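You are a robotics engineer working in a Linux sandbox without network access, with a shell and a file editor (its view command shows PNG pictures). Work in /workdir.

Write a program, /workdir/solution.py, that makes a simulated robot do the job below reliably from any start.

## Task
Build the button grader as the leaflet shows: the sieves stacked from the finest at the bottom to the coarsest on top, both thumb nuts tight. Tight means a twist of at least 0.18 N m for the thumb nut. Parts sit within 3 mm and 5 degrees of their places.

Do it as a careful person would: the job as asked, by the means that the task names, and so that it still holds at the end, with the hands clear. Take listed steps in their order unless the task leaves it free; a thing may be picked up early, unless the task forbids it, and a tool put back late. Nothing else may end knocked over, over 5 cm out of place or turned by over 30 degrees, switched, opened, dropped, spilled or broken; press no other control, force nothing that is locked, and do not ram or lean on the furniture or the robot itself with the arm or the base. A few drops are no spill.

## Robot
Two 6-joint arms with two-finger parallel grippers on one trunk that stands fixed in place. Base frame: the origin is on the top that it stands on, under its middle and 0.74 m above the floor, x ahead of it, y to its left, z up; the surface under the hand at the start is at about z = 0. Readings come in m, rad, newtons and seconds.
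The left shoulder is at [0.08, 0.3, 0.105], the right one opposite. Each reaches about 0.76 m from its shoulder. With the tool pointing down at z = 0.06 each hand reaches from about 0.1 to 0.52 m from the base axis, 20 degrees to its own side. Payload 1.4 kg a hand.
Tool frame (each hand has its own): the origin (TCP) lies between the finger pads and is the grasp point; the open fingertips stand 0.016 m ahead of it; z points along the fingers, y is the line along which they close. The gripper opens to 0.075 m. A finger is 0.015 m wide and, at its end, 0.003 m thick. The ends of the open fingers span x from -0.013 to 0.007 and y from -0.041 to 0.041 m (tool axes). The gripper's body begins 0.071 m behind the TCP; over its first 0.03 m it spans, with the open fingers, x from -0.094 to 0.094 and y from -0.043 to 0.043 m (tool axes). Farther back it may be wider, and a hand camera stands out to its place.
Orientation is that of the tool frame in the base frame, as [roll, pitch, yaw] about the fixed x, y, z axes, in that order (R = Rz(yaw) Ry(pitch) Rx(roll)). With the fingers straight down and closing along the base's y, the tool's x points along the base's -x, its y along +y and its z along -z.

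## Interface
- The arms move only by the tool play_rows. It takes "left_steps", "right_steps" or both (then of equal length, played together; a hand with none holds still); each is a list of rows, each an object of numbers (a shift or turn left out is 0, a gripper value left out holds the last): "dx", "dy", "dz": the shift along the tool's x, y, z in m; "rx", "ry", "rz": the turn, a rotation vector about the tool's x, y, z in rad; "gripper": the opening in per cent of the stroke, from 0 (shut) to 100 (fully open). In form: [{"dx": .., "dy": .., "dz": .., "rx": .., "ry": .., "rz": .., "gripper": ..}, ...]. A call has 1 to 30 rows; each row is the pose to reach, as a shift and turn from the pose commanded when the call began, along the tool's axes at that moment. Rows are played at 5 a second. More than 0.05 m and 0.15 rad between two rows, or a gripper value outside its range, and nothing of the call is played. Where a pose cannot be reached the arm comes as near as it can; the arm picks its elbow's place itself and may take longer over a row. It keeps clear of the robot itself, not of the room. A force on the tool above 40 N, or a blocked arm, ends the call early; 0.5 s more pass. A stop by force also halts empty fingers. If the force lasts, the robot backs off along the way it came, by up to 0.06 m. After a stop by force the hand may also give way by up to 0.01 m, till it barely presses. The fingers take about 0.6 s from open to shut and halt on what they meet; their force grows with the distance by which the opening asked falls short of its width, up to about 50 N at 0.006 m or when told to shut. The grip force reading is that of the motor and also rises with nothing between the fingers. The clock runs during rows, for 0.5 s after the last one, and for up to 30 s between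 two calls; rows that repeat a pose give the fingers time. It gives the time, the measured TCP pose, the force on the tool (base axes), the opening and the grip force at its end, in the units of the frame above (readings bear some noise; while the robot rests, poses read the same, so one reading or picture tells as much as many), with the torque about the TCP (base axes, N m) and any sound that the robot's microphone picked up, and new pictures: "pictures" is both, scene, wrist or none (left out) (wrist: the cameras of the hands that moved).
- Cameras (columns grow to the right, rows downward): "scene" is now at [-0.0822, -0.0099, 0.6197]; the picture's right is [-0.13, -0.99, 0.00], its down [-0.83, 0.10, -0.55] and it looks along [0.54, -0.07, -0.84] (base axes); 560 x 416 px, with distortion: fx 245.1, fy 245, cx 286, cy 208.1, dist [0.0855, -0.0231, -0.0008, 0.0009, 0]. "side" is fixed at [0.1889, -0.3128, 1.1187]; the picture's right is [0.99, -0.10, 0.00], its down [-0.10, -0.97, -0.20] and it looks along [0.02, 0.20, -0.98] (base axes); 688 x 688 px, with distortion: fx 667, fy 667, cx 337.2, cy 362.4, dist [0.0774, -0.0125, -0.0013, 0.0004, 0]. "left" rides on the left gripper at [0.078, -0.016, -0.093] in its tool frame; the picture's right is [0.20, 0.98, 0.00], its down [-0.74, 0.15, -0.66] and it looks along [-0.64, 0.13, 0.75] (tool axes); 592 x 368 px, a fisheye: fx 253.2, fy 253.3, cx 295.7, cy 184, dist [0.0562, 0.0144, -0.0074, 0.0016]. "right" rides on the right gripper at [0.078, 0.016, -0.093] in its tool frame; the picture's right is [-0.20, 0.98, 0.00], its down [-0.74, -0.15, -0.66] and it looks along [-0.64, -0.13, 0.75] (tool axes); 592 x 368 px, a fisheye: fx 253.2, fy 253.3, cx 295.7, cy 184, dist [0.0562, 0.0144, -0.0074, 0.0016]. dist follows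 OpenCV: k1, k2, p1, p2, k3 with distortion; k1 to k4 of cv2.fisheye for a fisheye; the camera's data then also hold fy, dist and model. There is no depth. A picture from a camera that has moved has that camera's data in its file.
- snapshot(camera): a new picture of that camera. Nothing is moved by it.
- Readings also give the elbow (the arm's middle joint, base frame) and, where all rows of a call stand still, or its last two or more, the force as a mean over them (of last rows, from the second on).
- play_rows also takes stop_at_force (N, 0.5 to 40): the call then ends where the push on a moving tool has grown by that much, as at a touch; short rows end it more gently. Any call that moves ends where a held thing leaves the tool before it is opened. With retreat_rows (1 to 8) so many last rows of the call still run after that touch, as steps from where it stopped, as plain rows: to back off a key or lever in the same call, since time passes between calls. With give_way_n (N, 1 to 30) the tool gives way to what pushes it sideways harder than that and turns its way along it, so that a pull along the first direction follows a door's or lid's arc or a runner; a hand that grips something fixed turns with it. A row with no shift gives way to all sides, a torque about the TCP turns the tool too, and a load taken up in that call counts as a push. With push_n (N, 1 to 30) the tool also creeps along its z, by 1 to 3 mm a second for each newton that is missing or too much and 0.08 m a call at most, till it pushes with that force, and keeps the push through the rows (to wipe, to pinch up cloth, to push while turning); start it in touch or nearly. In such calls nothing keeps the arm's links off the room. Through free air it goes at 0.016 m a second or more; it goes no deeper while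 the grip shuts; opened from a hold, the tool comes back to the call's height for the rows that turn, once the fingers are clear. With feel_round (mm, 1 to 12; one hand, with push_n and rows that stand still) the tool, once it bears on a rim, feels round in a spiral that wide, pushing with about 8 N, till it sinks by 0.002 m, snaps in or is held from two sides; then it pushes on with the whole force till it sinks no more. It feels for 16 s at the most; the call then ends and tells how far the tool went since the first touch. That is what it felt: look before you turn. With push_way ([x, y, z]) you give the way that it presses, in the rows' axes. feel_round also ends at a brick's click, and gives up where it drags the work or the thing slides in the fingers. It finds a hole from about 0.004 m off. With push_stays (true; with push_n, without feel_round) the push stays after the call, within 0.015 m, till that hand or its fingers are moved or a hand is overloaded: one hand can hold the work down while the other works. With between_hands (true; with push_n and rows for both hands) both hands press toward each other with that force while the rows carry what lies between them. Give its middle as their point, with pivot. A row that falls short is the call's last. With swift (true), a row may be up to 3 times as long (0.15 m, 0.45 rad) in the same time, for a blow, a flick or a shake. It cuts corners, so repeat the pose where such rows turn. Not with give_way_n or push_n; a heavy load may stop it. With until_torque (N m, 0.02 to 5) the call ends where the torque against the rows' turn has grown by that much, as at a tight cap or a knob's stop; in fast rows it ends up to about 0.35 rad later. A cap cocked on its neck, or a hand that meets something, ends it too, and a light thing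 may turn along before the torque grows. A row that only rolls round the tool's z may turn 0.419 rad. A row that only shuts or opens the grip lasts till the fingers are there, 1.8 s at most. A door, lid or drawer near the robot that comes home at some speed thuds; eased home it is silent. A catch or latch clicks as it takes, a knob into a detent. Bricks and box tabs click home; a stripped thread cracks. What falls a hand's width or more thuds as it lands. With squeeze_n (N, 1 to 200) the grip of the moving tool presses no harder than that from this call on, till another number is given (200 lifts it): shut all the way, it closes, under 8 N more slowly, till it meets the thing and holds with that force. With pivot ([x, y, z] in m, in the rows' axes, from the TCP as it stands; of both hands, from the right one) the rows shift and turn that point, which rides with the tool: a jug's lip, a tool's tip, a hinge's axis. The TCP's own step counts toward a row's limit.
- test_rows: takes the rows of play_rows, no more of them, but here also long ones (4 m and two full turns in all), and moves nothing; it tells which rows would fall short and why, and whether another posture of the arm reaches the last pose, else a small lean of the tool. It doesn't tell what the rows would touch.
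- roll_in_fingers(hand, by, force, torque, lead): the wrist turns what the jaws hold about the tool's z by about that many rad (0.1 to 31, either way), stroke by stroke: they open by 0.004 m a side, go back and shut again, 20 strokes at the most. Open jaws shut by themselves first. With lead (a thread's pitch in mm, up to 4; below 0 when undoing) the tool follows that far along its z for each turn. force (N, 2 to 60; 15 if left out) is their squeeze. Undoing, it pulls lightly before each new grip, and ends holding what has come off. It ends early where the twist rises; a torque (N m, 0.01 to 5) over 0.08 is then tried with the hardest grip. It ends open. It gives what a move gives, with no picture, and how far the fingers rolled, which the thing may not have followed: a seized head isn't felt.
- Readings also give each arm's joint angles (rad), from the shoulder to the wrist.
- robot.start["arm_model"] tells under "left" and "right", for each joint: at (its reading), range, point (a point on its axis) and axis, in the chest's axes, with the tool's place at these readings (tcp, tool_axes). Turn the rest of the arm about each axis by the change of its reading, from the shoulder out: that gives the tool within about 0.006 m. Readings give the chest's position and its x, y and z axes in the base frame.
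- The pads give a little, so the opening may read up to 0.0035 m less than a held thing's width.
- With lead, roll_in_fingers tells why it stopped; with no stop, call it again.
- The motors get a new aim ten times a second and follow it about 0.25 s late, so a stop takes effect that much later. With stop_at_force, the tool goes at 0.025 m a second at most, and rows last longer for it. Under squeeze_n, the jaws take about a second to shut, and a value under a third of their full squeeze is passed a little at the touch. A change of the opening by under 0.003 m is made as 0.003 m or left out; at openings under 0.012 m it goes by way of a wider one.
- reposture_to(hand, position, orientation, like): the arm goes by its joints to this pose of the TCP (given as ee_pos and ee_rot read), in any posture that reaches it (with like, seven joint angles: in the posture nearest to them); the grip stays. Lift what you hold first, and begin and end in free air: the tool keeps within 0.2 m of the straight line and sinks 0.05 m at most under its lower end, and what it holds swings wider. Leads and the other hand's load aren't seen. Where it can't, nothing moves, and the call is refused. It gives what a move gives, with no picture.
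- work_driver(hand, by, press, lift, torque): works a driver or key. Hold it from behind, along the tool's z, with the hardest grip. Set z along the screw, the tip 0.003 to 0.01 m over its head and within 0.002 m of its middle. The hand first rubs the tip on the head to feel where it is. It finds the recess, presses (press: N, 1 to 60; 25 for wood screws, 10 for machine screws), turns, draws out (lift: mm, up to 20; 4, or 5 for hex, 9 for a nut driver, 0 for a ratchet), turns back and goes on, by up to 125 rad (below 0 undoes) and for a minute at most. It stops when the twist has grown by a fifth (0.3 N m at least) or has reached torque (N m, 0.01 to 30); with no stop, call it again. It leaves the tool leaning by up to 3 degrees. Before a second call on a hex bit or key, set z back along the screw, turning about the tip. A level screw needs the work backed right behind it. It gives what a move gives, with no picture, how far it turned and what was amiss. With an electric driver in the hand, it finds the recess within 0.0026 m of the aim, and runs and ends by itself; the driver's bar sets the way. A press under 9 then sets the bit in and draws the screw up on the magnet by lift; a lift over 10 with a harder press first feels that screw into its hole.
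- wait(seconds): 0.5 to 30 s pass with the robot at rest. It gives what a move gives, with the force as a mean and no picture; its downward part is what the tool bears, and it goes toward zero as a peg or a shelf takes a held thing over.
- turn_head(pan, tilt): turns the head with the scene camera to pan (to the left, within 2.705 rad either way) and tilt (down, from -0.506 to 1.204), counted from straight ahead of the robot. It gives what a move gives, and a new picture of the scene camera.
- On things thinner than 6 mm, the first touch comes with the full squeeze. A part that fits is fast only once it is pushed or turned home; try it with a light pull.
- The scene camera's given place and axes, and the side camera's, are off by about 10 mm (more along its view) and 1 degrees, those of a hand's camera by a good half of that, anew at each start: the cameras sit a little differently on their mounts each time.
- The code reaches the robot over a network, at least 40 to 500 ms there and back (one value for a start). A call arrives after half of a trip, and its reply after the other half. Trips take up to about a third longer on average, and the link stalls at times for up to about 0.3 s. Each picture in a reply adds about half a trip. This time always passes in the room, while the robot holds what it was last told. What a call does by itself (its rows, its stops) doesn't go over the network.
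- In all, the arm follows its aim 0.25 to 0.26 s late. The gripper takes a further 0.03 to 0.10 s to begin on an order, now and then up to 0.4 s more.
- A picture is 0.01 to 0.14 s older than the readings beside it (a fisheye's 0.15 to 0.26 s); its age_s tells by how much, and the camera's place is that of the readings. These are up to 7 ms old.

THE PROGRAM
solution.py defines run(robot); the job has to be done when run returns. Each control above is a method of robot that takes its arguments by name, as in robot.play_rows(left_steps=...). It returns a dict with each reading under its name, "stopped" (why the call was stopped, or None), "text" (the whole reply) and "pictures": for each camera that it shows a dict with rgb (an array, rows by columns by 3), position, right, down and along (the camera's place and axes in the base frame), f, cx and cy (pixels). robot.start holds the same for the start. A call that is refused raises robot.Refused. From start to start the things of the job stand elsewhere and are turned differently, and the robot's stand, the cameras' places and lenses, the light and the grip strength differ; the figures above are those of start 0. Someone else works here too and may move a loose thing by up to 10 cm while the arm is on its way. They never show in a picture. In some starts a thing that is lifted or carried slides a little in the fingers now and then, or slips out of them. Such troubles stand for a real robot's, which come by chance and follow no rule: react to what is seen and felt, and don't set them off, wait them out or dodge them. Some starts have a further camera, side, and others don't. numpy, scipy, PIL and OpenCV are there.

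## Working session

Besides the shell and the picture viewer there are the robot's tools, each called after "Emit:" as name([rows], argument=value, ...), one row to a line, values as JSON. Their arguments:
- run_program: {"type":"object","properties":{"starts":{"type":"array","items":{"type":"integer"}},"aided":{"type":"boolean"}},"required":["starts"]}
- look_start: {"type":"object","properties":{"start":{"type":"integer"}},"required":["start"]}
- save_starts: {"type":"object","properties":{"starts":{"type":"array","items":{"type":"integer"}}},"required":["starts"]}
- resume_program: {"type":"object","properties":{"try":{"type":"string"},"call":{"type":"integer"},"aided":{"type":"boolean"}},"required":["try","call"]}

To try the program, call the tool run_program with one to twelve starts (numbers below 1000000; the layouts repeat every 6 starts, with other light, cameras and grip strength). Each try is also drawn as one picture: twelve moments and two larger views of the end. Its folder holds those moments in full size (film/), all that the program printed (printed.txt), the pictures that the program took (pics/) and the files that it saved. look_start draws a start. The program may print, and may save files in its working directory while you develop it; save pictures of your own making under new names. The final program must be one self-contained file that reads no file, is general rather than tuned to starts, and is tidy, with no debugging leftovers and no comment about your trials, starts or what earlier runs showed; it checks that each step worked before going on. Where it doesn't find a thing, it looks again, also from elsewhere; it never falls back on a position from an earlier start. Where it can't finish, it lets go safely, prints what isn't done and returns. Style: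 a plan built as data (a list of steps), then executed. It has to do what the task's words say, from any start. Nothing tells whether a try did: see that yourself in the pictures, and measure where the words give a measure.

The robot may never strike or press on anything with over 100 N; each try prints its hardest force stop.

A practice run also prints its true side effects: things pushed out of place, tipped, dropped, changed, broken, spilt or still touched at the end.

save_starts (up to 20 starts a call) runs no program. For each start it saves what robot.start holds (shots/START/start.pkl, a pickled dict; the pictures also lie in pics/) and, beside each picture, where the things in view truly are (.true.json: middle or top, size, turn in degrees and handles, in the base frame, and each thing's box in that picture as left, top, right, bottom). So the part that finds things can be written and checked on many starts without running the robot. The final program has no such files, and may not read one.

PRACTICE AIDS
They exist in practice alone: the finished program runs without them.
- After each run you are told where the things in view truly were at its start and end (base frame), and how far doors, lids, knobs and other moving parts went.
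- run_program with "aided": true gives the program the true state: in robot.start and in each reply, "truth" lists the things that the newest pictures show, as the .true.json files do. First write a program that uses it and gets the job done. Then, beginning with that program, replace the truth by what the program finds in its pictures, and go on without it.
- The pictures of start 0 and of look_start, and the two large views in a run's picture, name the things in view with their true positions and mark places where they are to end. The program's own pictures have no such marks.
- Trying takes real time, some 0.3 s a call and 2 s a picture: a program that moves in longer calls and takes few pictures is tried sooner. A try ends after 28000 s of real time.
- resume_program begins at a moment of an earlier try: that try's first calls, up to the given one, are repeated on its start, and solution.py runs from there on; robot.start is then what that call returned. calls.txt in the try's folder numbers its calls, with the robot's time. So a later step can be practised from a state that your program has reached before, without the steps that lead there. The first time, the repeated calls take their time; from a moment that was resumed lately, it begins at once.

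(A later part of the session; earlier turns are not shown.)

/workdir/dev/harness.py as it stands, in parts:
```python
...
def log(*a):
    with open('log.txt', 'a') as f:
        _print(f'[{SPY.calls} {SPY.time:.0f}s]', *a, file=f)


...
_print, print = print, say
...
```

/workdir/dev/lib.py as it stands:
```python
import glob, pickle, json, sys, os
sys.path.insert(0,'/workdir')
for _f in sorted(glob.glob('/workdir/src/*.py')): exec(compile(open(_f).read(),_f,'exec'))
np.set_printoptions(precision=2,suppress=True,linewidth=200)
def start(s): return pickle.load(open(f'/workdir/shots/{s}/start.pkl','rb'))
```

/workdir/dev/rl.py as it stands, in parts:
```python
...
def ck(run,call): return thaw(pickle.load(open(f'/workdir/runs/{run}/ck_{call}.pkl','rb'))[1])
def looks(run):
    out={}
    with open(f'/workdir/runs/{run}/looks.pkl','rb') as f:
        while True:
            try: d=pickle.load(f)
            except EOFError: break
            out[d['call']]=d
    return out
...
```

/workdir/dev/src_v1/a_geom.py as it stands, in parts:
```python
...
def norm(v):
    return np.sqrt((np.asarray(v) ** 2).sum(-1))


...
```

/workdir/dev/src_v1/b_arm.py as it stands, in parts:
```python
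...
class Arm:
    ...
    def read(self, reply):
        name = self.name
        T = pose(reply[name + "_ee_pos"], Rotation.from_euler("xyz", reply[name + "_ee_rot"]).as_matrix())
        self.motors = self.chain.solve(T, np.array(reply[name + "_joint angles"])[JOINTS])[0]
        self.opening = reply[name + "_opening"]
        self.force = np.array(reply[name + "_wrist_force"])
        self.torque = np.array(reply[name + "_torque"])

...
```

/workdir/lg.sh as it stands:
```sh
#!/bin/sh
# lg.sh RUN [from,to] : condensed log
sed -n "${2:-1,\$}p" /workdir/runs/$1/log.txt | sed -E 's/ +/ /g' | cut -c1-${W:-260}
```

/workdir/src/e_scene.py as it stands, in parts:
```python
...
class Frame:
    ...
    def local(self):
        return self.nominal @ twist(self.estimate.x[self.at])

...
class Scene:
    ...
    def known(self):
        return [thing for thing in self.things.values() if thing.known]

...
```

View /workdir/view/m.png

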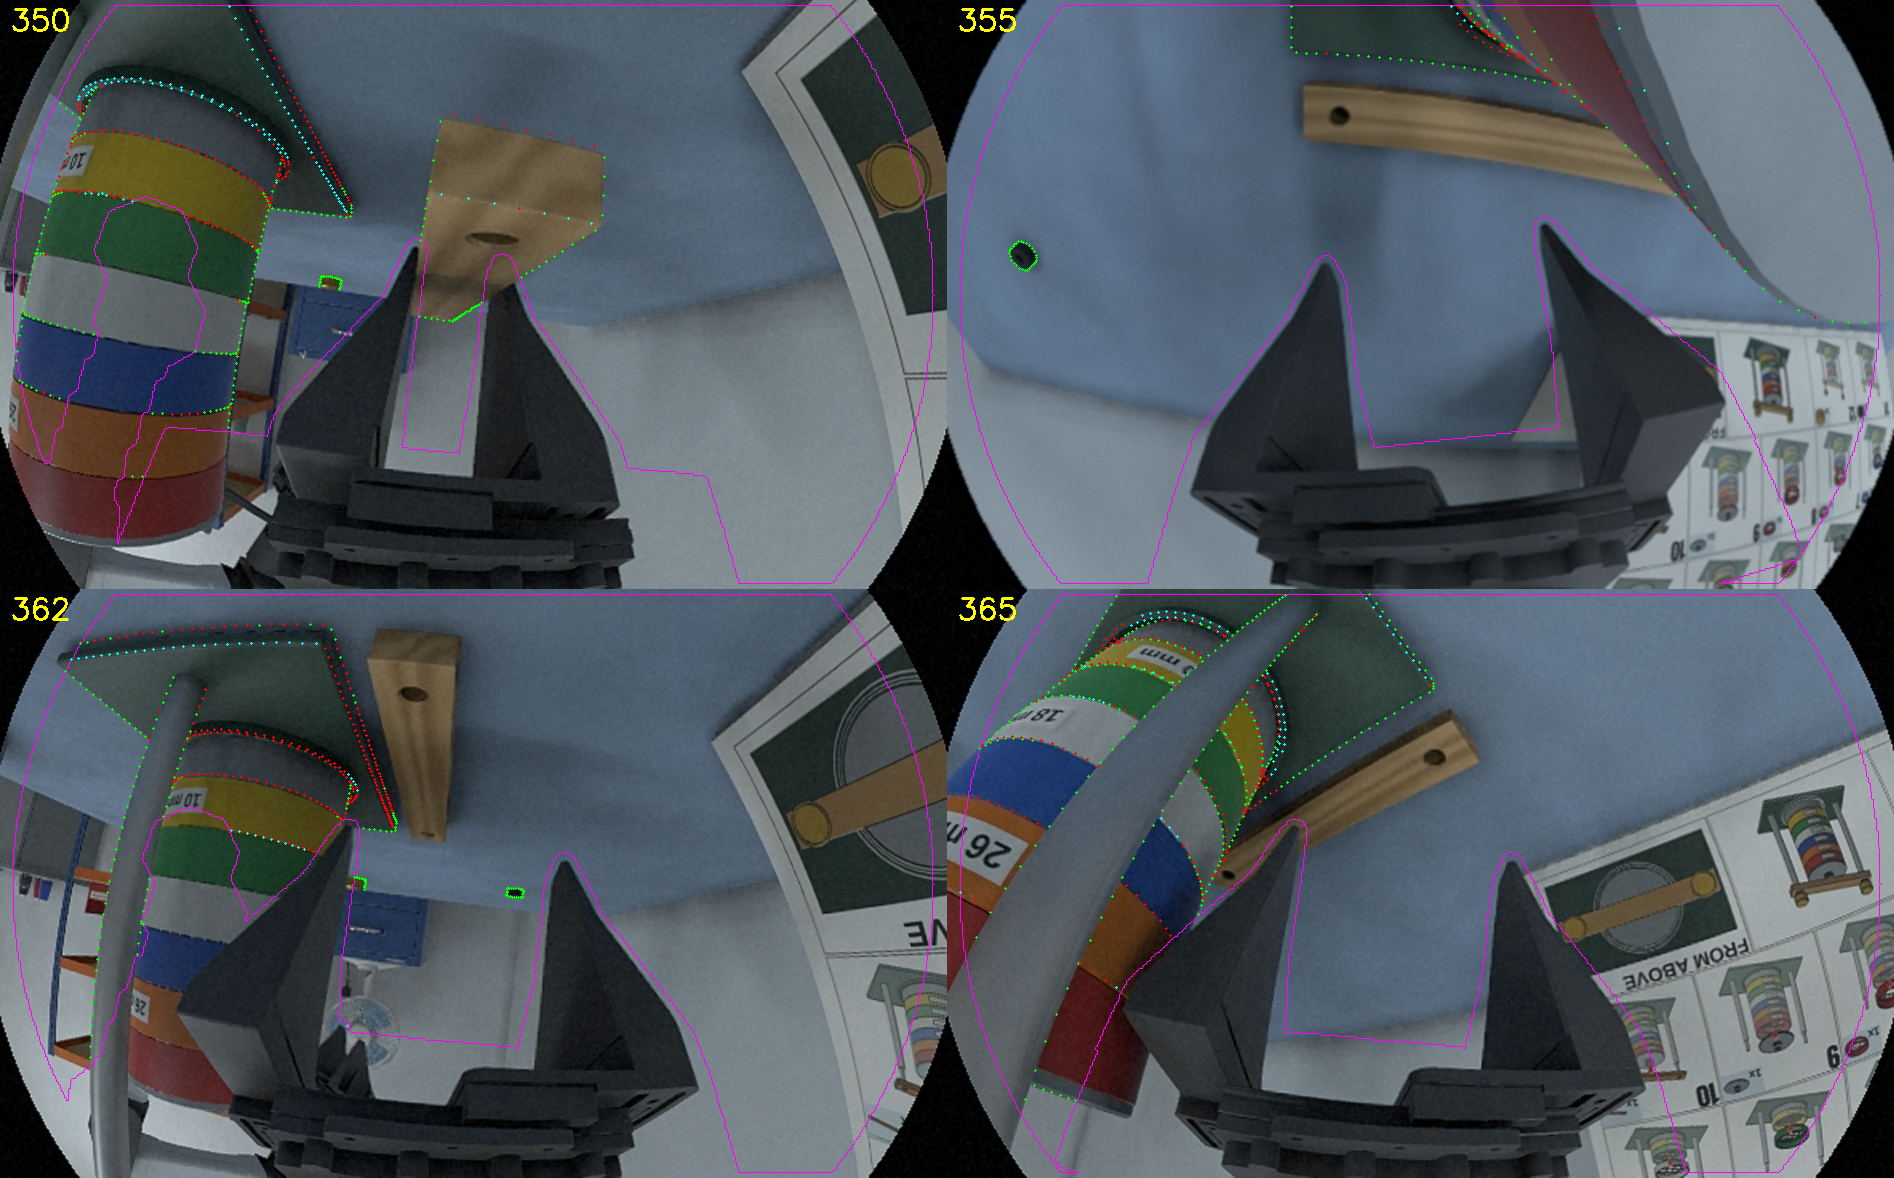

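```bash
cd /workdir && cat > dev/st.py <<'EOF'
from rl import *
import re
np.set_printoptions(precision=1,suppress=True,linewidth=220,floatmode='fixed')
fmt=lambda v:f'{v[0]:+.1f},{v[1]:+.1f}'
for run in sys.argv[1:]:
    L=looks(run); log=open(f'/workdir/runs/{run}/log.txt').read()
    steps={int(k):int(c) for c,k in re.findall(r'\[(\d+) \d+s\] STEP (\d+)',log)}
    if 16 not in steps: continue
    # truth relative to the base, averaged over late looks (the base jiggles, which dithers the rounding)
    acc={}
    for c,d in L.items():
        b=[t for t in d['truth'] if t['name']=='grader base']
        if c<steps[12] or not b: continue
        for t in d['truth']:
            if t['name'] in('sieve','catch pan','grader lid'): acc.setdefault(round((t['centre'][2]-0.021)/0.024),[]).append(np.array(t['centre'][:2])-b[0]['centre'][:2])
    est=[]
    for k in range(3,11):
        w=ck(run,steps[k+1]); th=max((t for t in w.scene.known() if t.parent is w.base),key=lambda t:t.local[2,3]); est.append((th.pose-w.base.pose)[:2,3]*1000)
    print(run[-2:],'true',' '.join(fmt(1000*np.mean(acc[k],0)) if k in acc else '   ---   ' for k in range(8)),' max %.1f'%max(norm(1000*np.mean(v,0)) for v in acc.values()))
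    print('   est ',' '.join(map(fmt,est)))
EOF
python3 dev/st.py $(cd runs; ls -d 033_start*); W=150 ./lg.sh 033_start52 | grep "STEP\|sits\|seen\|drawn\|down" | sed -n 4,45p | cut -d' ' -f3-
```

```text
36 true -0.9,+0.0 -1.0,+0.0 -0.9,+0.1 -0.4,+0.0 +0.1,+0.0 +0.0,+0.0 -0.8,-0.4 -0.9,-0.4  max 1.0
   est  -0.5,-0.3 +0.5,+1.1 -0.6,+0.5 -0.1,-0.1 -0.3,-1.0 -0.1,-0.1 +0.6,+0.4 -0.1,-0.6
46 true -0.5,+0.3 -0.6,-0.4 -1.2,+0.0 -1.5,+0.6 -1.5,+0.6 -1.5,+0.6 -1.2,+0.6 -1.2,+0.6  max 1.7
   est  -0.4,+0.6 -1.3,+0.5 -0.4,-0.8 -1.5,+0.8 -1.0,+0.0 -1.3,-0.0 -0.9,+0.9 -0.1,+0.5
49 true -0.0,-0.6 -0.0,-0.4 -0.1,+0.0 -0.0,+0.6 +0.8,+0.6 +1.0,+0.6 +1.4,+1.0 +1.4,+1.5  max 2.1
   est  +0.7,+0.9 +0.0,+0.4 -0.6,-0.7 -0.7,+0.9 -0.8,-0.1 -0.1,+0.4 -0.7,+0.2 +1.3,+1.5
50 true -1.0,+0.5 -1.0,+0.0 -1.0,+0.5 -1.0,+1.0 +0.0,+0.0 +0.0,+0.1 +1.0,+0.0 +1.0,+0.1  max 1.4
   est  -0.6,+0.0 -0.3,+0.9 -0.5,-0.5 -0.5,+0.9 -1.1,+0.0 -0.4,+0.4 -0.2,+0.9 +1.5,+0.1
51 true -0.5,+0.0 -1.4,+0.0 -0.6,-0.0 -1.5,+0.0 -0.5,-0.5 -0.5,+0.0 -0.2,+0.0 +0.2,+0.0  max 1.5
   est  +0.8,+1.7 -0.9,+0.2 -0.7,-0.4 -1.2,+0.3 -0.3,-0.5 -0.3,+0.2 -1.0,-0.2 +1.4,+0.3
52 true +0.0,+1.0 -0.4,+1.0 -1.0,+1.1 +0.0,+1.5 +0.5,+2.0 +1.0,+2.5 +1.0,+2.5 +1.0,+3.0  max 3.2
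   est  -0.2,-0.0 -0.8,+1.3 -1.3,+0.7 -1.4,+0.5 -1.8,-0.7 -1.1,+0.1 -0.5,-0.3 +0.6,+2.7
53 true -0.9,+0.0 -1.0,+0.0 -1.9,-0.5 -1.3,+0.0 -0.9,+0.0 -0.3,+0.0 -0.3,+0.0 +0.7,+0.0  max 2.0
   est  +0.0,+0.4 +0.4,-0.2 -0.8,-0.3 -1.2,+1.0 -0.5,-0.5 -0.6,+0.9 -1.0,+0.2 +1.0,+0.8
54 true -0.7,+0.0 -0.7,+0.0 -0.7,+0.6 -0.7,+1.0 -0.7,+0.6 +0.3,+0.5 -0.7,+0.6 +0.3,+0.0  max 1.2
   est  -0.3,+0.8 -0.3,-0.3 +0.1,-0.3 -0.4,+0.9 -1.1,+0.1 +0.1,+0.2 -0.3,+0.3 +0.5,-0.4
55 true -0.6,+0.6 -0.6,+1.0 -0.6,+1.5 -1.2,+1.0 -1.0,+0.6 -0.6,+0.6 -0.2,+0.6 +0.4,+0.6  max 1.6
   est  +0.9,+0.0 -0.1,+0.9 -0.4,+1.5 -1.1,+2.1 -1.0,+0.5 -0.7,+0.8 -1.2,+1.3 +0.8,+1.2
56 true -0.5,+1.0 -0.5,+1.5 -0.9,+1.6 -1.4,+1.6 -0.5,+1.0 -0.5,+1.6 +0.5,+1.6 +0.5,+1.6  max 2.1
   est  -0.3,-0.3 -0.3,+0.4 -0.7,+0.9 -1.0,+0.9 -0.3,-0.2 -1.6,+1.0 -1.6,+1.0 +0.6,+1.0
57 true -0.0,+0.0 -0.5,-0.4 -0.9,-1.0 -1.2,-1.0 -0.5,-0.4 -0.5,+0.0 -0.1,+0.0 +0.5,+0.6  max 1.6
   est  -0.5,+1.0 -1.0,+0.0 -0.8,-1.0 -1.1,-0.9 -1.8,-0.8 -1.9,-0.5 -1.3,-0.1 +0.7,+0.8
STEP 3 set the pan into the ring t=67 pics=11 cpu=10 real=144
down [ 0.4 -0.8 -0.2 -0.8 -0.9 -0.0]
drawn [ 0.2 -0.1 -0.5 -0.5 -0.9 -0.3]
seen [-0.2 -0.1 -0.2 -0.6 -0.8 -0.2]
sits [0.2 0.7 0.1] 0.36 0.46 0.84
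STEP 4 stack the yellow sieve t=115 pics=19 cpu=15 real=255
down [ 1.0 -1.1 1.3 -1.5 -1.5 0.1]
drawn [-0.3 0.1 0.1 -1.8 -1.1 -0.6]
seen [ 0.0 0.4 -0.4 -1.9 -1.2 -0.6]
sits [ 1.6 0.9 -0.0] 0.51 0.41 0.84
STEP 5 stack the green sieve t=170 pics=28 cpu=20 real=406
down [ 0.9 0.2 2.8 1.6 -0.3 -0.3]
drawn [ 0.5 -0.3 -1.0 1.7 0.4 0.6]
seen [ 0.3 -0.1 -1.0 1.8 0.4 0.6]
sits [ 1.0 1.0 -0.1] 0.08 -0.06 0.78
STEP 6 stack the white sieve t=232 pics=38 cpu=28 real=560
down [ 1.4 0.1 1.6 -1.3 -0.9 0.3]
drawn [ 0.3 0.1 -0.1 -1.2 0.0 0.7]
seen [ 0.1 0.0 -0.5 -1.2 0.1 0.7]
sits [ 0.5 1.2 -0.2] 0.19 -0.01 0.86
STEP 7 stack the blue sieve t=290 pics=47 cpu=38 real=705
down [-0.6 1.5 -0.4 0.8 -0.5 0.1]
drawn [ 0.3 0.5 1.2 1.3 -0.1 -0.5]
seen [ 0.5 -0.0 0.5 1.1 -0.1 -0.5]
sits [-0.4 1.5 -0.5] 0.29 -0.25 0.72
STEP 8 stack the orange sieve t=344 pics=55 cpu=45 real=838
down [ 0.4 0.1 2.9 -1.9 -1.1 -0.1]
drawn [ 0.0 0.1 -0.2 -2.2 0.0 -0.1]
seen [ 0.2 0.3 -0.2 -2.3 -0.0 -0.0]
sits [-0.0 0.5 -0.8] 0.18 -0.64 0.84
STEP 9 stack the red sieve t=406 pics=64 cpu=53 real=1003
down [-0.1 0.0 3.0 -1.1 -0.7 0.4]
drawn [ 0.4 0.4 0.1 -1.1 0.2 0.6]
seen [ 0.4 0.4 0.2 -1.2 0.2 0.6]
sits [-0.4 0.2 -0.4] 0.16 -0.3 0.78
STEP 10 put the lid on t=462 pics=74 cpu=63 real=1158
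down [ 0.0 0.4 1.9 1.5 -0.4 0.2]
drawn [ 0.1 -0.8 1.1 0.7 -0.1 0.5]
seen [ 0.2 -0.8 0.6 -0.0 0.2 0.6]
sits [ 1.9 -0.5 0.9] 0.33 1.22 0.84
STEP 11 put the bar over the studs t=527 pics=85 cpu=70 real=1431
sits [-0.2 -0.2 0.2] 0.42 0.53 0.98
```

```bash
cd /workdir && ls && wc -l src/*.py && cat build.sh
```

```text
__pycache__
build.sh
dev
lg.sh
mont.py
pics
runs
shots
solution.py
src
start0
view
xb.sh
   147 src/a_geom.py
   290 src/b_arm.py
   151 src/c_shapes.py
   118 src/d_view.py
   538 src/e_scene.py
   162 src/f_space.py
   596 src/g_work.py
    45 src/h_plan.py
  2047 total
#!/bin/sh
# usage: build.sh            -> final solution
#        build.sh "dict(...)" -> with the development harness
cd /workdir
if [ -n "$1" ]; then
  cat src/*.py > solution.py
  printf '\nCONFIG = %s\n' "$1" >> solution.py; cat dev/harness.py $2 >> solution.py
else
python3 - <<'PY'
import glob, re
text = "\n\n\n".join(open(f).read().strip("\n") for f in sorted(glob.glob("src/*.py"))) + "\n"
text = re.sub(r"\n\n    def note\(self, \*what\):\n        pass", "", text)
text = re.sub(r"(?m)^ +self\.note\(.*\n", "", text)
text = re.sub(r"\n{4,}", "\n\n\n", text)
assert "note(" not in text
open("solution.py", "w").write(text)
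PY
fi
python3 -m py_compile solution.py
```

```bash
cd /workdir && cat src/g_work.py
```

```text
# ---------------------------------------------------------------- the work

PAD = np.array([-0.5, 0.0, 12.0]) * MM
HOVER = 60 * MM
PITCH = 1.25 * MM
TIGHT = 0.26


class Hold:
    """How a kind of part is gripped: where, how wide open, how hard, and what the opening then reads; in mm and N."""

    def __init__(self, height, opening, width, squeeze=200, rim=0.0, along=(0,)):
        self.opening, self.width, self.squeeze = opening * MM, np.array(width) * MM, squeeze
        self.spots = [np.array([x, y, height]) * MM for x in along for y in {rim, -rim}]
        self.centred = not rim
        self.slide = spread(1.0, 1.0, 1.0, 0.0) if rim else np.array([MM, 0.2 * MM, MM, 0.2 * DEG, DEG, 0.1 * DEG])

    def grips(self):
        return [(tilt, tool_pose(spot, 0.0, tilt) @ pose(-PAD)) for spot in self.spots for tilt in np.arange(15, 51, 5) * DEG]

    def fits(self, opening):
        return self.width[0] < opening < self.width[1]


HOLDS = {PAN: Hold(15, 24, (1.5, 9), rim=48.5), LID: Hold(18, 46, (19, 28)), BAR: Hold(8.5, 50, (23, 31), along=(0, -20, -40)),
         WASHER: Hold(7.5, 44, (17, 26), squeeze=8), NUT: Hold(9.5, 52, (27, 35)),
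         **{shape: Hold(19, 24, (1.5, 9), rim=48.5) for shape in SIEVES.values()}}
TURNING_HOLD = Hold(9.5, 52, (27, 35), along=(4.5,))


class Seat:
    """Where a part belongs on the base and how it goes in; in mm and degrees.

    It slides in by depth. Its edge that leads lies so far from its middle; it leans toward that edge.
    A part that is screwed on is first turned by sweep."""

    def __init__(self, height, depth, edge=0.0, lean=0.0, sweep=0.0, x=0.0):
        self.local = flat(x * MM, 0.0, height * MM)
        self.depth, self.edge, self.lean, self.sweep = depth, edge * MM, lean * DEG, sweep * DEG

    def at(self, yaw, height=0.0, way=np.zeros(3)):
        """The part with its leading edge, which lies the given way, at a height in mm."""
        edge, lean = self.edge * way, turn(self.lean * np.cross(UP, way))
        return self.local @ pose(edge + height * MM * UP, lean) @ flat(*-edge, yaw)

    def stages(self, yaw, way):
        return [self.at(yaw, self.depth + 25, way), self.at(yaw - self.sweep / 2, self.depth / 2, way),
                self.at(yaw - self.sweep)]


class Worker:
    def __init__(self, robot):
        self.robot, self.body = robot, Body(robot)
        self.arms = self.body.arms
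        self.scene = Scene(self.arms)
        self.space = Space(self.scene)
        self.things, self.base = self.scene.things, self.scene.base
        self.body.on_move = self.scene.moved
        self.homes = {}
        self.failures = 0

    # ---- moving

    def other(self, arm):
        return self.arms[HANDS[1 - HANDS.index(arm.name)]]

    def go(self, arm, target, opening=None):
        goal, room = arm.reach(target)
        if room < -2 * DEG:
            raise Trouble(f"the {arm.name} hand cannot reach that far")
        path = self.space.route(arm, goal, max(arm.opening, opening or 0.0))
        self.body.follow(arm, path, 0.7 if arm.held else 1.0, opening)
        if self.body.stopped:
            raise Trouble(f"the {arm.name} arm was stopped: {self.body.stopped}")

    def park(self, arm):
        if np.abs(arm.joints - arm.rest).max() > 5 * DEG:
            self.go(arm, arm.chain.forward(arm.rest))

    def rise(self, arm, by):
        """Lift the hand; where the wrist is at its limit, the fingers lean more as they go."""
        targets = np.array([raised(arm.tool, by) @ pose(rotation=turn((0, -lean * DEG, 0))) for lean in range(0, 31, 3)])
        self.body.line(arm, targets[np.argmax(np.minimum(arm.reach(targets, near=True)[1], 1 * DEG))])

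    def vantage(self, arm, point, distance, across=None, tilts=(-10, 0, 10, 20, 30, 40)):
        """A tool pose from which the hand's camera has a point in the open part of its picture, or None.

        If a heading is given, the view runs across it as far as it can."""
        natural = np.arctan2(*(point[:2] - arm.chain.foot)[::-1])
        sight = arm.mount[:3, 3] + distance * np.array([-np.sin(24 * DEG), 0, np.cos(24 * DEG)])
        tilt, turned = np.array(list(itertools.product(tilts, range(-75, 76, 15)))).T * DEG
        poses = [tool_pose(point, natural + a, b) @ pose(-sight) for a, b in zip(turned, tilt)]
        merit = self.space.merit(arm, poses, FULL_OPENING)
        awry = 0.6 * np.abs(turned) if across is None else np.abs(np.cos(natural + turned - across))
        liking = merit - 0.8 * np.abs(tilt - tilt[0]) - awry
        best = np.argmax(np.where(merit > 1.4, liking, -np.inf))
        return poses[best] if merit[best] > 1.4 else None

    # ---- looking

    def snap(self, name):
        return self.body.take(self.robot.snapshot(camera=name))["pictures"][name]

    def look(self, *names, things=None, search=False):
        """Update the things, or everything, from new pictures; gives each thing's best score."""
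        self.body.take(self.robot.wait(seconds=0.5))
        self.scene.drift()
        scores = {}
        for name in names:
            view = self.scene.view(name, self.snap(name))
            if search:
                self.scene.balance(view)
            for thing, score in (self.scene.observe(view, things) if things else self.scene.inspect(view, search)).items():
                scores[thing] = max(score, scores.get(thing, 0.0))
        return scores

    def calibrate(self, name):
        arm = self.arms[name]
        self.body.line(arm, tool_pose(np.r_[arm.chain.foot + (0.3, 0), 0.3], 0.0, 45 * DEG), 1.0)
        for heading in (0.0, -0.3, 0.3, 0.6):
            self.go(arm, tool_pose(np.r_[arm.chain.foot + (0.34, 0), 0.36], heading * arm.side, 85 * DEG))
            supports = []
            for opening in (FULL_OPENING, 0.04):
                self.body.grip(arm, opening)
                self.body.take(self.robot.wait(seconds=0.5))
                supports.append(self.scene.calibrate(name, self.snap(name)))
            self.note("fingers", *supports)
            if min(supports) > 0.8:
                return
        raise Trouble(f"the {name} camera does not show its fingers clearly")

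    def visit(self, arm, point, distance):
        """Search round a point with the camera of a free hand; tells whether it could be brought there."""
        target = None if arm.held else self.vantage(arm, point, distance)
        if target is not None:
            self.go(arm, target, FULL_OPENING)
            self.look(arm.name, search=True)
        return target is not None

    def tour(self):
        """Visit places all over the table with the hand cameras, and yield after each look."""
        for reach, bearings, distance in ((0.3, (-50, 0, 45), 0.26), (0.17, (-60, 30), 0.22), (0.42, (-35, 0, 30), 0.22),
                                          (0.28, (-80, -25, 20, 75), 0.2)):
            for bearing, arm in itertools.product(bearings, self.arms.values()):
                if bearing < -30 and self.other(arm).tool[1, 3] * arm.side > -0.25:
                    self.park(self.other(arm))
                a = bearing * arm.side * DEG
                if self.visit(arm, np.r_[arm.chain.foot + reach * np.array([np.cos(a), np.sin(a)]), 0.0], distance):
                    yield

    def hunt(self, thing):
        """Look closely where a thing was lost, then from the head, then all over the table, and yield after each look."""
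        place = thing.pose[:3, 3] if thing.parent else None
        for arm in sorted(self.arms.values(), key=lambda a: -a.side * place[1]) if thing.parent else ():
            self.park(self.other(arm))
            yield self.visit(arm, place, 0.22)
        yield self.look("scene", search=True)
        yield from self.tour()

    def survey(self):
        self.body.take(self.robot.turn_head(pan=0.0, tilt=1.0))
        self.look("scene", search=True)
        if not self.base.known:
            raise Trouble("the base is not in view")
        for count, _ in enumerate(self.tour()):
            if count >= 5 and all(thing.known for thing in self.things.values()):
                break
        self.scene.sort_pairs()

    def find(self, thing):
        if not thing.known and not any(thing.known for _ in self.hunt(thing)):
            raise Trouble(f"the {thing.name} is nowhere to be seen")

    def watch(self, arm, *names):
        """Look at the held part, which may have slid in the fingers, and at what is built; gives their scores."""
        thing = arm.held
        for doubt in (0.5, 3.0, 8.0):
            if not HOLDS[thing.shape].fits(arm.opening):
                break
            thing.loosen(doubt * HOLDS[thing.shape].slide)
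            scores = self.look(arm.name, *names, things=self.scene.built())
            if scores.get(thing, 0.0) > FOUND:
                return scores
        raise Trouble(f"the {thing.name} is no longer seen in the fingers")

    def witness(self, arm, point):
        """Bring the other hand's camera to see a point of the base from the side; gives the cameras that then help."""
        helper = self.other(arm)
        for distance in (0.2, 0.24, 0.29):
            target = self.vantage(helper, apply(self.base.pose, point), distance, heading_of(arm.tool), (45, 35, 55, 25, 65))
            if target is not None:
                self.go(helper, target, FULL_OPENING)
                self.look(helper.name, things=[thing for thing in self.scene.built() if thing is not arm.held])
                arm.held.loosen(2.0 * HOLDS[arm.held.shape].slide)
                return [helper.name]
        return ["scene"]

    # ---- taking

    def best_turn(self, arm, thing, poses_at, outmost):
        """The merit and the best turn of a part's axes, given the tool poses needed for each turn."""
        yaws = np.arange(0, 2 * np.pi, thing.shape.period or 15 * DEG)
        poses = np.array([poses_at(yaw) for yaw in yaws])
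        T = poses[:, poses.shape[1] // 2]
        turned = wrap(heading_of(T) - np.arctan2(*(T[:, :2, 3] - arm.chain.foot).T[::-1]))
        merit, some = np.full(len(yaws), -9.0), np.abs(turned) < 110 * DEG
        found = self.space.merit(arm, poses[some].reshape(-1, 4, 4), HOLDS[thing.shape].opening, thing, True, outmost)
        found = found.reshape(some.sum(), poses.shape[1]).min(1)
        merit[some] = np.where(found > 0, found - 0.15 * np.abs(turned[some]), -9.0)
        merit += 0.05 * self.failures * self.space.random.normal(size=len(yaws))
        return merit.max(), yaws[merit.argmax()]

    def choose(self, thing, seat):
        """The best arm and grip, and the turns of the part's axes where it is taken and where it is put."""
        best, lying, base, way = (0.0, None), thing.pose, self.base.pose, self.inward(seat)
        outmost = max(LEAFLET_SIDE, apply(lying, thing.shape.corners)[:, 0].max() + 0.01)
        for arm in self.arms.values():
            for tilt, grip in HOLDS[thing.shape].grips():
                take, first = self.best_turn(arm, thing, lambda yaw: [
                    raised(lying @ flat(0, 0, 0, yaw) @ grip, lift) for lift in (0.0, HOVER)], outmost)
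                put, last = self.best_turn(arm, thing, lambda yaw: [
                    base @ stage @ grip for stage in seat.stages(yaw, way)], outmost)
                worth = take + 1.5 * put - 0.5 * abs(tilt - 27 * DEG) - 4 * abs(grip[0, 3]) + 2 * arm.side * lying[1, 3]
                best = max(best, (worth, (arm, grip, first, last)), key=lambda b: b[0])
        if best[1] is None:
            self.scene.lose(thing)
            raise Trouble(f"no hand can bring the {thing.name} to its place")
        self.note("chose", best[0], best[1][0].name, lean_of(best[1][1]) / DEG, twist_of(pose(best[1][1][:3, 3])))
        return best[1]

    def confirm(self, arm, thing):
        """See that a part still lies where the hand is bound for."""
        before = thing.pose
        thing.loosen(spread(1.0, 1.0 * thing.propped, 1.0 * thing.propped, 0.5 * bool(thing.shape.period)))
        if self.look(arm.name).get(thing, 0.0) < FOUND:
            self.scene.lose(thing)
        if not thing.known or norm(thing.pose[:3, 3] - before[:3, 3]) > 0.02:
            raise Trouble(f"the {thing.name} is no longer where it was")

    def pick(self, thing, seat):
        """Take a part; gives the arm, and the turn at which the part is to be put."""
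        hold = HOLDS[thing.shape]
        self.find(self.base)
        self.find(thing)
        arm, grip, yaw, final = self.choose(thing, seat)
        thing.hang_on(thing.parent, yaw)
        self.park(self.other(arm))
        self.go(arm, raised(thing.pose @ grip, HOVER), hold.opening)
        self.confirm(arm, thing)
        self.body.line(arm, raised(thing.pose @ grip, thing.shape.height - apply(grip, PAD)[2] + 14 * MM))
        self.confirm(arm, thing)
        self.body.line(arm, thing.pose @ grip)
        self.confirm(arm, thing)
        self.body.settle(arm, thing.pose @ grip, spread(1.0, 1.0, 1.2, 1.5), point=PAD)
        self.body.grip(arm, 0.0, hold.squeeze)
        if not hold.fits(arm.opening):
            self.body.grip(arm, hold.opening)
            raise Trouble(f"the fingers missed the {thing.name}")
        if not thing.propped or thing not in self.homes:
            self.homes[thing] = flat(*thing.pose[:2, 3], 0.0, yaw_of(thing.pose))
        arm.held = thing
        thing.hang_on(self.scene.hands[arm.name])
        thing.loosen(spread(2.0, 0.7, 2.0, 1.5) if hold.centred else spread(4.0, 2.0, 2.5, 0.0))
        if hold.centred:
            square = inverse(grip)[:3, :3]
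            lean = turn_of(square.T @ thing.local[:3, :3])[1]
            thing.expect(pose(thing.local[:3, 3] * (1, 0, 1), square @ turn((0, lean, 0))),
                         np.array([1, 0.4 * MM, 1, 0.5 * DEG, 1, 0.3 * DEG]))
        self.rise(arm, HOVER)
        self.watch(arm)
        return arm, final

    # ---- placing

    def astray(self, seat):
        """How far the part that a seat rests on lies from the base's axis."""
        lower = [thing.local[:3, 3] for thing in self.scene.known()
                 if thing.parent is self.base and thing.local[2, 3] < seat.local[2, 3] - 12 * MM]
        return max(lower, key=lambda p: p[2], default=np.zeros(3)) * (1, 1, 0)

    def inward(self, seat):
        """The way in which a part's play in its seat takes it toward the base's axis."""
        return unit((0, 0.2 * MM, 0) - self.astray(seat))

    def line_up(self, arm, goal, point, within, *names):
        """Look and nudge by turns, till the held part rests at its goal; the point of it counts most."""
        for rounds in range(12):
            self.watch(arm, *names)
            target, spot = goal() @ inverse(arm.held.local), apply(arm.held.local, point)
            miss = arm.miss(target, spot)[0]
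            self.note("hover", miss)
            if close(miss, within * max(1.0, 0.4 + rounds / 8)):
                return
            if close(miss, 2 * within + spread(2.0, 2.0, 0.0, 1.0)):
                self.body.settle(arm, target, 0.8 * within, 2, spot)
< truncated lines 296-303 >
            before = self.base.pose
            if not any(score > FOUND for thing, score in self.watch(arm).items() if thing is not arm.held):
                self.base.loosen(spread(1.0, 0.0, 0.0, 0.5))
                if self.look("scene", things=[self.base]).get(self.base, 1.0) < 0.3:
                    self.scene.lose(self.base)
                    self.find(self.base)
            if norm(self.base.pose[:3, 3] - before[:3, 3]) < 0.015:
                return
        raise Trouble("the base does not stay in its place")

    def carry(self, arm, goal, speed=0.3, **options):
        """Move the held part straight to a pose."""
        self.body.line(arm, goal @ inverse(arm.held.local), speed, **options)

    def sink(self, arm, depth):
        self.body.follow(arm, [arm.joints - depth * arm.arc()[0]], 0.1, free=False)

    def height_in(self, thing, seat, points=(0, 0, 0)):
        """How far the highest of some points of a part is over its seat."""
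        return apply(inverse(self.base.pose @ seat.local) @ thing.pose, points)[..., 2].max()

    def let_go(self, arm, opening):
        thing = arm.held
        self.body.grip(arm, opening)
        arm.held = None
        thing.hang_on(self.base)

    def sits(self, thing, place, *names):
        """See whether a part that has been let go lies level and low in its place."""
        place = place @ flat(0, 0, 0, yaw_of(thing.local))
        thing.put(self.base, place, spread(2.5, 2.5, 2.5, 1.0 * bool(thing.shape.period)))
        self.base.loosen(spread(0.7, 0.0, 0.0, 0.3))
        score = self.look(*names, things=self.scene.built()).get(thing, 0.0)
        off = thing.local[:3, 3] - place[:3, 3]
        proud = off[2] + min(thing.shape.radius, 0.05) * lean_of(thing.local)
        self.note("sits", off / MM, lean_of(thing.local) / DEG, proud / MM, score)
        if score < FOUND:
            self.scene.lose(thing)
        if not thing.known or proud > 2.5 * MM or norm(off[:2]) > (2.6 + self.failures) * MM:
            return False
        thing.expect(shifted(place, off * (1, 1, 0)), spread(5.0, 0.1, 0.1, 5.0))
        return True

    def leave(self, arm, seat, *names):
        """Let go of a part in its seat, see that it sits there, and lift the hand clear."""
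        thing = arm.held
        self.let_go(arm, min(arm.opening + 8 * MM, HOLDS[thing.shape].opening))
        seated = self.sits(thing, seat.local, arm.name, *names)
        self.body.grip(arm, HOLDS[thing.shape].opening - 4 * MM)
        self.rise(arm, 30 * MM)
        if not seated:
            raise Trouble(f"the {thing.name} does not sit right")

    def nest(self, arm, yaw, seat):
        """Set the held part in low edge first, draw it against the wall there, and let the far edge drop in."""
        thing, way, play = arm.held, self.inward(seat), 1.6 * MM * bool(seat.lean)
        edge, low = turn((0, 0, -yaw)) @ (seat.edge * way), seat.depth - 3.5

        def goal(height, drawn):
            return self.base.pose @ shifted(seat.at(yaw, height, way), self.astray(seat) + drawn * way)

        def above():
            return shifted(goal(seat.depth - 1, -play), 5 * MM * arm.arc()[1])

        def inside():
            return goal(low, max(play, -self.astray(seat) @ way))

        self.fetch(arm, seat.at(yaw, seat.depth + 25, way))
        for lenience in (1.4, 1.8, 2.2, 2.8):
            self.carry(arm, above())
            self.line_up(arm, above, edge, spread(1.2, 2.0, 1.5, 4.0))
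            for share in (0.6, 1.0):
                self.sink(arm, share * max(0.0, self.height_in(thing, seat, edge) - low * MM))
            self.note("down", miss_of(thing.pose, goal(low, -play), edge))
            self.body.settle(arm, inside() @ inverse(thing.local), spread(0.8, 1.5, 2.0, 4.0),
                             point=apply(thing.local, edge), free=False)
            self.note("drawn", miss_of(thing.pose, inside(), edge))
            self.watch(arm)
            self.note("seen", miss_of(thing.pose, inside(), edge))
            if close(miss_of(thing.pose, inside(), edge), spread(lenience, 2 * lenience, 4.0, 15.0)):
                return self.leave(arm, seat)
            self.sink(arm, self.height_in(thing, seat, edge) - (seat.depth + 4) * MM)
        raise Trouble(f"the {thing.name} does not go into its place")

    def slip_on(self, arm, yaw, seat):
        """Line the held part's holes up with the studs, try them, and slide it down."""
        thing, holes = arm.held, np.outer((-1, 1), (POST_X * MM * (arm.held.shape is BAR), 0, 0))
        within = spread(0.8, 2.0, 0.8, 0.4) * (1, 1, 1, 3, 1, 1) if thing.shape is BAR else spread(0.8, 2.0, 2.5, 6.0)

        def goal():
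            return shifted(self.base.pose @ shifted(seat.at(yaw, seat.depth - 1), aside), 5 * MM * arm.arc()[1])

        def over_tips(points=(0, 0, 0)):
            return self.height_in(thing, seat, points) - seat.depth * MM

        def enters():
            """Sink past the studs' tips in short steps, and see whether the holes have followed."""
            for depth in (2 * MM, 6.5 * MM):
                self.sink(arm, over_tips() + depth)
            self.note("felt", over_tips() / MM)
            if over_tips() < -2 * MM:
                self.sink(arm, over_tips() + 11 * MM)
            self.watch(arm, *cameras)
            self.note("tried", 11.0, over_tips(holes) / MM, np.round(arm.lag / DEG, 1).tolist())
            return over_tips(holes) < -4 * MM

        self.fetch(arm, seat.at(yaw, seat.depth + 25))
        cameras = self.witness(arm, seat.at(yaw, seat.depth)[:3, 3])
        for aside in np.vstack([np.zeros((2, 3)), circle(1.25 * MM, 0.0, 5)[[0, 2, 4, 1, 3]]]):
            self.carry(arm, goal())
            self.line_up(arm, goal, np.zeros(3), within, *cameras)
            if enters():
                self.carry(arm, self.base.pose @ seat.at(yaw, -1.0), 0.12, free=False, stop_at_force=25)
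                return self.leave(arm, seat, *cameras)
            self.sink(arm, over_tips() - 5 * MM)
        raise Trouble(f"the {thing.name} does not go over its stud")

    def start_nut(self, arm, yaw, seat):
        """Press the held nut on its stud and turn it, till a light pull shows that the thread has caught."""
        nut = arm.held

        def goal():
            return shifted(self.base.pose @ seat.at(yaw, seat.depth + 3), 4 * MM * arm.arc()[1])

        self.fetch(arm, seat.at(yaw, seat.depth + 25))
        for _ in range(4):
            cameras = self.witness(arm, seat.at(yaw, seat.depth)[:3, 3])
            self.carry(arm, goal())
            self.line_up(arm, goal, np.zeros(3), spread(1.0, 2.2, 2.5, 8.0), *cameras)
            self.park(self.other(arm))
            self.sink(arm, self.height_in(nut, seat) - (seat.depth + 1) * MM)
            self.twirl(arm, nut, seat.sweep, 0.6, press=4 * MM)
            self.rise(arm, 5 * MM)
            self.watch(arm)
            off = miss_of(nut.pose, self.base.pose @ seat.at(yaw, seat.depth))
            self.note("started", -off, lean_of(nut.pose) / DEG)
            if -off[2] < 1.2 * MM and norm(off[:2]) < 3 * MM:
                self.let_go(arm, HOLDS[NUT].opening)
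                if not self.sits(nut, seat.at(0.0, seat.depth), arm.name):
                    raise Trouble(f"the {nut.name} does not sit on its thread")
                return self.rise(arm, 25 * MM)
            self.twirl(arm, nut, -seat.sweep, 0.8)
            self.rise(arm, 8 * MM)
        raise Trouble(f"the {nut.name} does not catch its thread")

    # ---- screwing

    def twirl(self, arm, nut, angle, speed, press=0.0):
        """Turn the tool clockwise about a nut's axis."""
        start = raised(arm.tool, -press)
        angles = np.linspace(0, -angle, int(2 + abs(angle) / 0.1))
        self.body.trace(arm, [about(nut.pose[:3, 3], a) @ start for a in angles], speed, free=False)

    def widest_stroke(self, nut, seat):
        """The arm, its grip, and the first and last heading of the widest clear turn about a nut in its seat."""
        best, hold, spot = (0.0, None), TURNING_HOLD, (self.base.pose @ seat.local)[:3, 3]
        for arm in self.arms.values():
            headings = np.arctan2(*(spot[:2] - arm.chain.foot)[::-1]) + np.arange(65, -66, -5) * DEG
            for tilt, grip in hold.grips():
                poses = [raised(flat(*spot, heading) @ grip, lift) for heading in headings for lift in (0.0, seat.depth * MM)]
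                clear = self.space.merit(arm, poses, hold.opening, nut, True).reshape(-1, 2).min(1) > 1.3
                for first, last in np.flatnonzero(np.diff(np.r_[0, clear, 0])).reshape(-1, 2):
                    worth = headings[first] - headings[last - 1] - 1.2 * abs(tilt - 30 * DEG) - norm(spot[:2] - arm.chain.foot)
                    above = raised(flat(*spot, (headings[first] + headings[last - 1]) / 2) @ grip, (seat.depth + 25) * MM)
                    if arm.reach(above)[1] > 2 * DEG:
                        best = max(best, (worth + 0.6, (arm, grip, headings[first], headings[last - 1])), key=lambda b: b[0])
        if best[1] is None:
            raise Trouble(f"no hand can turn the {nut.name}")
        self.note("stroke", best[1][0].name, 180 - lean_of(best[1][1]) / DEG, best[1][2] / DEG, best[1][3] / DEG)
        return best[1]

    def swing(self, arm, nut, grip, heading):
        """Turn the open hand round a nut to a heading."""
        now = heading + wrap(heading_of(arm.tool) - heading)
        headings = np.linspace(now, heading, int(2 + abs(heading - now) / 0.1))
        self.body.trace(arm, [flat(*nut.pose[:3, 3], h) @ grip for h in headings], 1.4)

    def stroke(self, arm, nut, seat, grip, first, last, squeeze=None):
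        """Turn a nut by one stroke, or without a squeeze the open hand alone.

        Gives the torque read at the end, or None if the fingers slid off the nut."""
        hold = TURNING_HOLD
        self.swing(arm, nut, grip, first)
        self.track(arm, nut, seat)
        self.body.settle(arm, flat(*nut.pose[:3, 3], first) @ grip, spread(1.3, 1.8, 2.5, 5.0), 3, PAD)
        if squeeze:
            self.body.grip(arm, 0.0, squeeze)
            if not hold.fits(arm.opening):
                self.body.grip(arm, hold.opening)
                raise Trouble(f"the fingers missed the {nut.name}")
        self.twirl(arm, nut, first - last, 1.2)
        torque = (arm.torque + np.cross(arm.tool[:3, 3] - nut.pose[:3, 3], arm.force))[2]
        self.note("turned", squeeze, torque, arm.torque * 100, arm.force, self.height_in(nut, seat) / MM, wrap(heading_of(arm.tool) - last) / DEG)
        slid = self.body.stopped or squeeze and not hold.fits(arm.opening)
        self.body.grip(arm, hold.opening)
        if slid or self.body.stopped:
            self.note("slid")
            self.body.grip(arm, hold.opening)
            return None
        return torque

    def tighten(self, name, seat):
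        """Turn a nut down till it twice withstands the torque at its seat.

        There the fingers slip before they can harm it; short strokes keep them from creeping off it."""
        nut = self.things[name]
        arm, grip, first, last = self.widest_stroke(nut, seat)
        self.park(self.other(arm))
        self.go(arm, flat(*raised(nut.pose, 22 * MM)[:3, 3], (first + last) / 2) @ grip, TURNING_HOLD.opening)
        self.track(arm, nut, seat)
        self.body.line(arm, flat(*nut.pose[:3, 3], (first + last) / 2) @ grip)
        friction, squeeze, proofs, firm = [self.stroke(arm, nut, seat, grip, first, last)], 25, 0, False
        if None in friction:
            raise Trouble(f"the {arm.name} hand cannot turn freely round the {nut.name}")
        for _ in range(int(1.3 * (self.height_in(nut, seat) + 2 * MM) / PITCH * 2 * np.pi / (first - last)) + 16):
            span = min(first - last, (30 if firm else 60 if self.height_in(nut, seat) < 1.3 * MM else 180) * DEG)
            reading = self.stroke(arm, nut, seat, grip, last + span, last, squeeze)
            if reading is None:
                firm = True
                continue
            torque, low = reading - np.median(friction), self.height_in(nut, seat) < 2.5 * MM
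            firm = low and torque > TIGHT / 2.5
            if not low:
                friction.append(reading)
            if not firm:
                nut.nominal = raised(nut.nominal, -PITCH * span / (2 * np.pi))
            elif torque > TIGHT and squeeze > 30:
                proofs += 1
            else:
                squeeze = min(max(squeeze + 4, 33), 50)
            if proofs == 2:
                break
        self.swing(arm, nut, grip, (first + last) / 2)
        self.rise(arm, 28 * MM)
        if proofs < 2:
            raise Trouble(f"the {nut.name} does not come tight at its seat")

    def track(self, arm, nut, seat):
        """See how far down its stud a nut is."""
        nut.loosen(spread(0.3, 0.3, 0.3, 0.0))
        nut.expect(seat.at(yaw_of(nut.local)), spread(0.3, 100.0, 0.3, 5.0))
        self.base.loosen(spread(0.8, 0.0, 0.0, 0.6))
        for _ in range(2):
            if self.look(arm.name, things=self.scene.built()).get(nut, 0.0) > FOUND:
                return
            nut.loosen(spread(2.0, 2.0, 0.0, 0.0))
        raise Trouble(f"the {nut.name} is not seen on its stud")

    def install(self, name, seat, method):
        method(self, *self.pick(self.things[name], seat), seat)

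    # ---- when something has gone wrong

    def put_back(self, arm):
        """Set the held part down where it was taken from the table."""
        thing, hold = arm.held, HOLDS[arm.held.shape]
        grip = inverse(thing.local)
        upright = tool_pose(grip[:3, 3], heading_of(grip), np.clip(np.pi - lean_of(grip), 15 * DEG, 50 * DEG))
        sunk = apply(upright @ thing.local, thing.shape.corners)[:, 2].min()

        def spot(yaw, lift):
            return raised(self.homes[thing] @ flat(0, 0, 0, yaw) @ upright, lift - sunk)

        yaw = self.best_turn(arm, thing, lambda yaw: [spot(yaw, 0.0), spot(yaw, HOVER)], Space.WALL_X)[1]
        self.park(self.other(arm))
        self.go(arm, spot(yaw, HOVER))
        self.body.line(arm, spot(yaw, -1.5 * MM), 0.3, free=False)
        self.body.grip(arm, hold.opening)
        arm.held = None
        thing.put(Ground, flat(*thing.pose[:2, 3], 0.0, yaw_of(thing.pose)),
                  spread(4.0, 0.1, 0.1, 3.0 * bool(thing.shape.period)))
        self.rise(arm, HOVER)

    def recover(self):
        """Get both hands empty and clear."""
        for arm in self.arms.values():
            if arm.held and not HOLDS[arm.held.shape].fits(arm.opening):
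                self.scene.lose(arm.held)
                arm.held = None
            if self.space.gauge(arm, arm.joints[None], arm.opening)[0][0] < Space.MARGIN / 2:
                self.rise(arm, 40 * MM)
            if arm.held:
                self.put_back(arm)

    def retire(self):
        self.recover()
        for arm in self.arms.values():
            self.park(arm)

    def note(self, *what):
        pass
```

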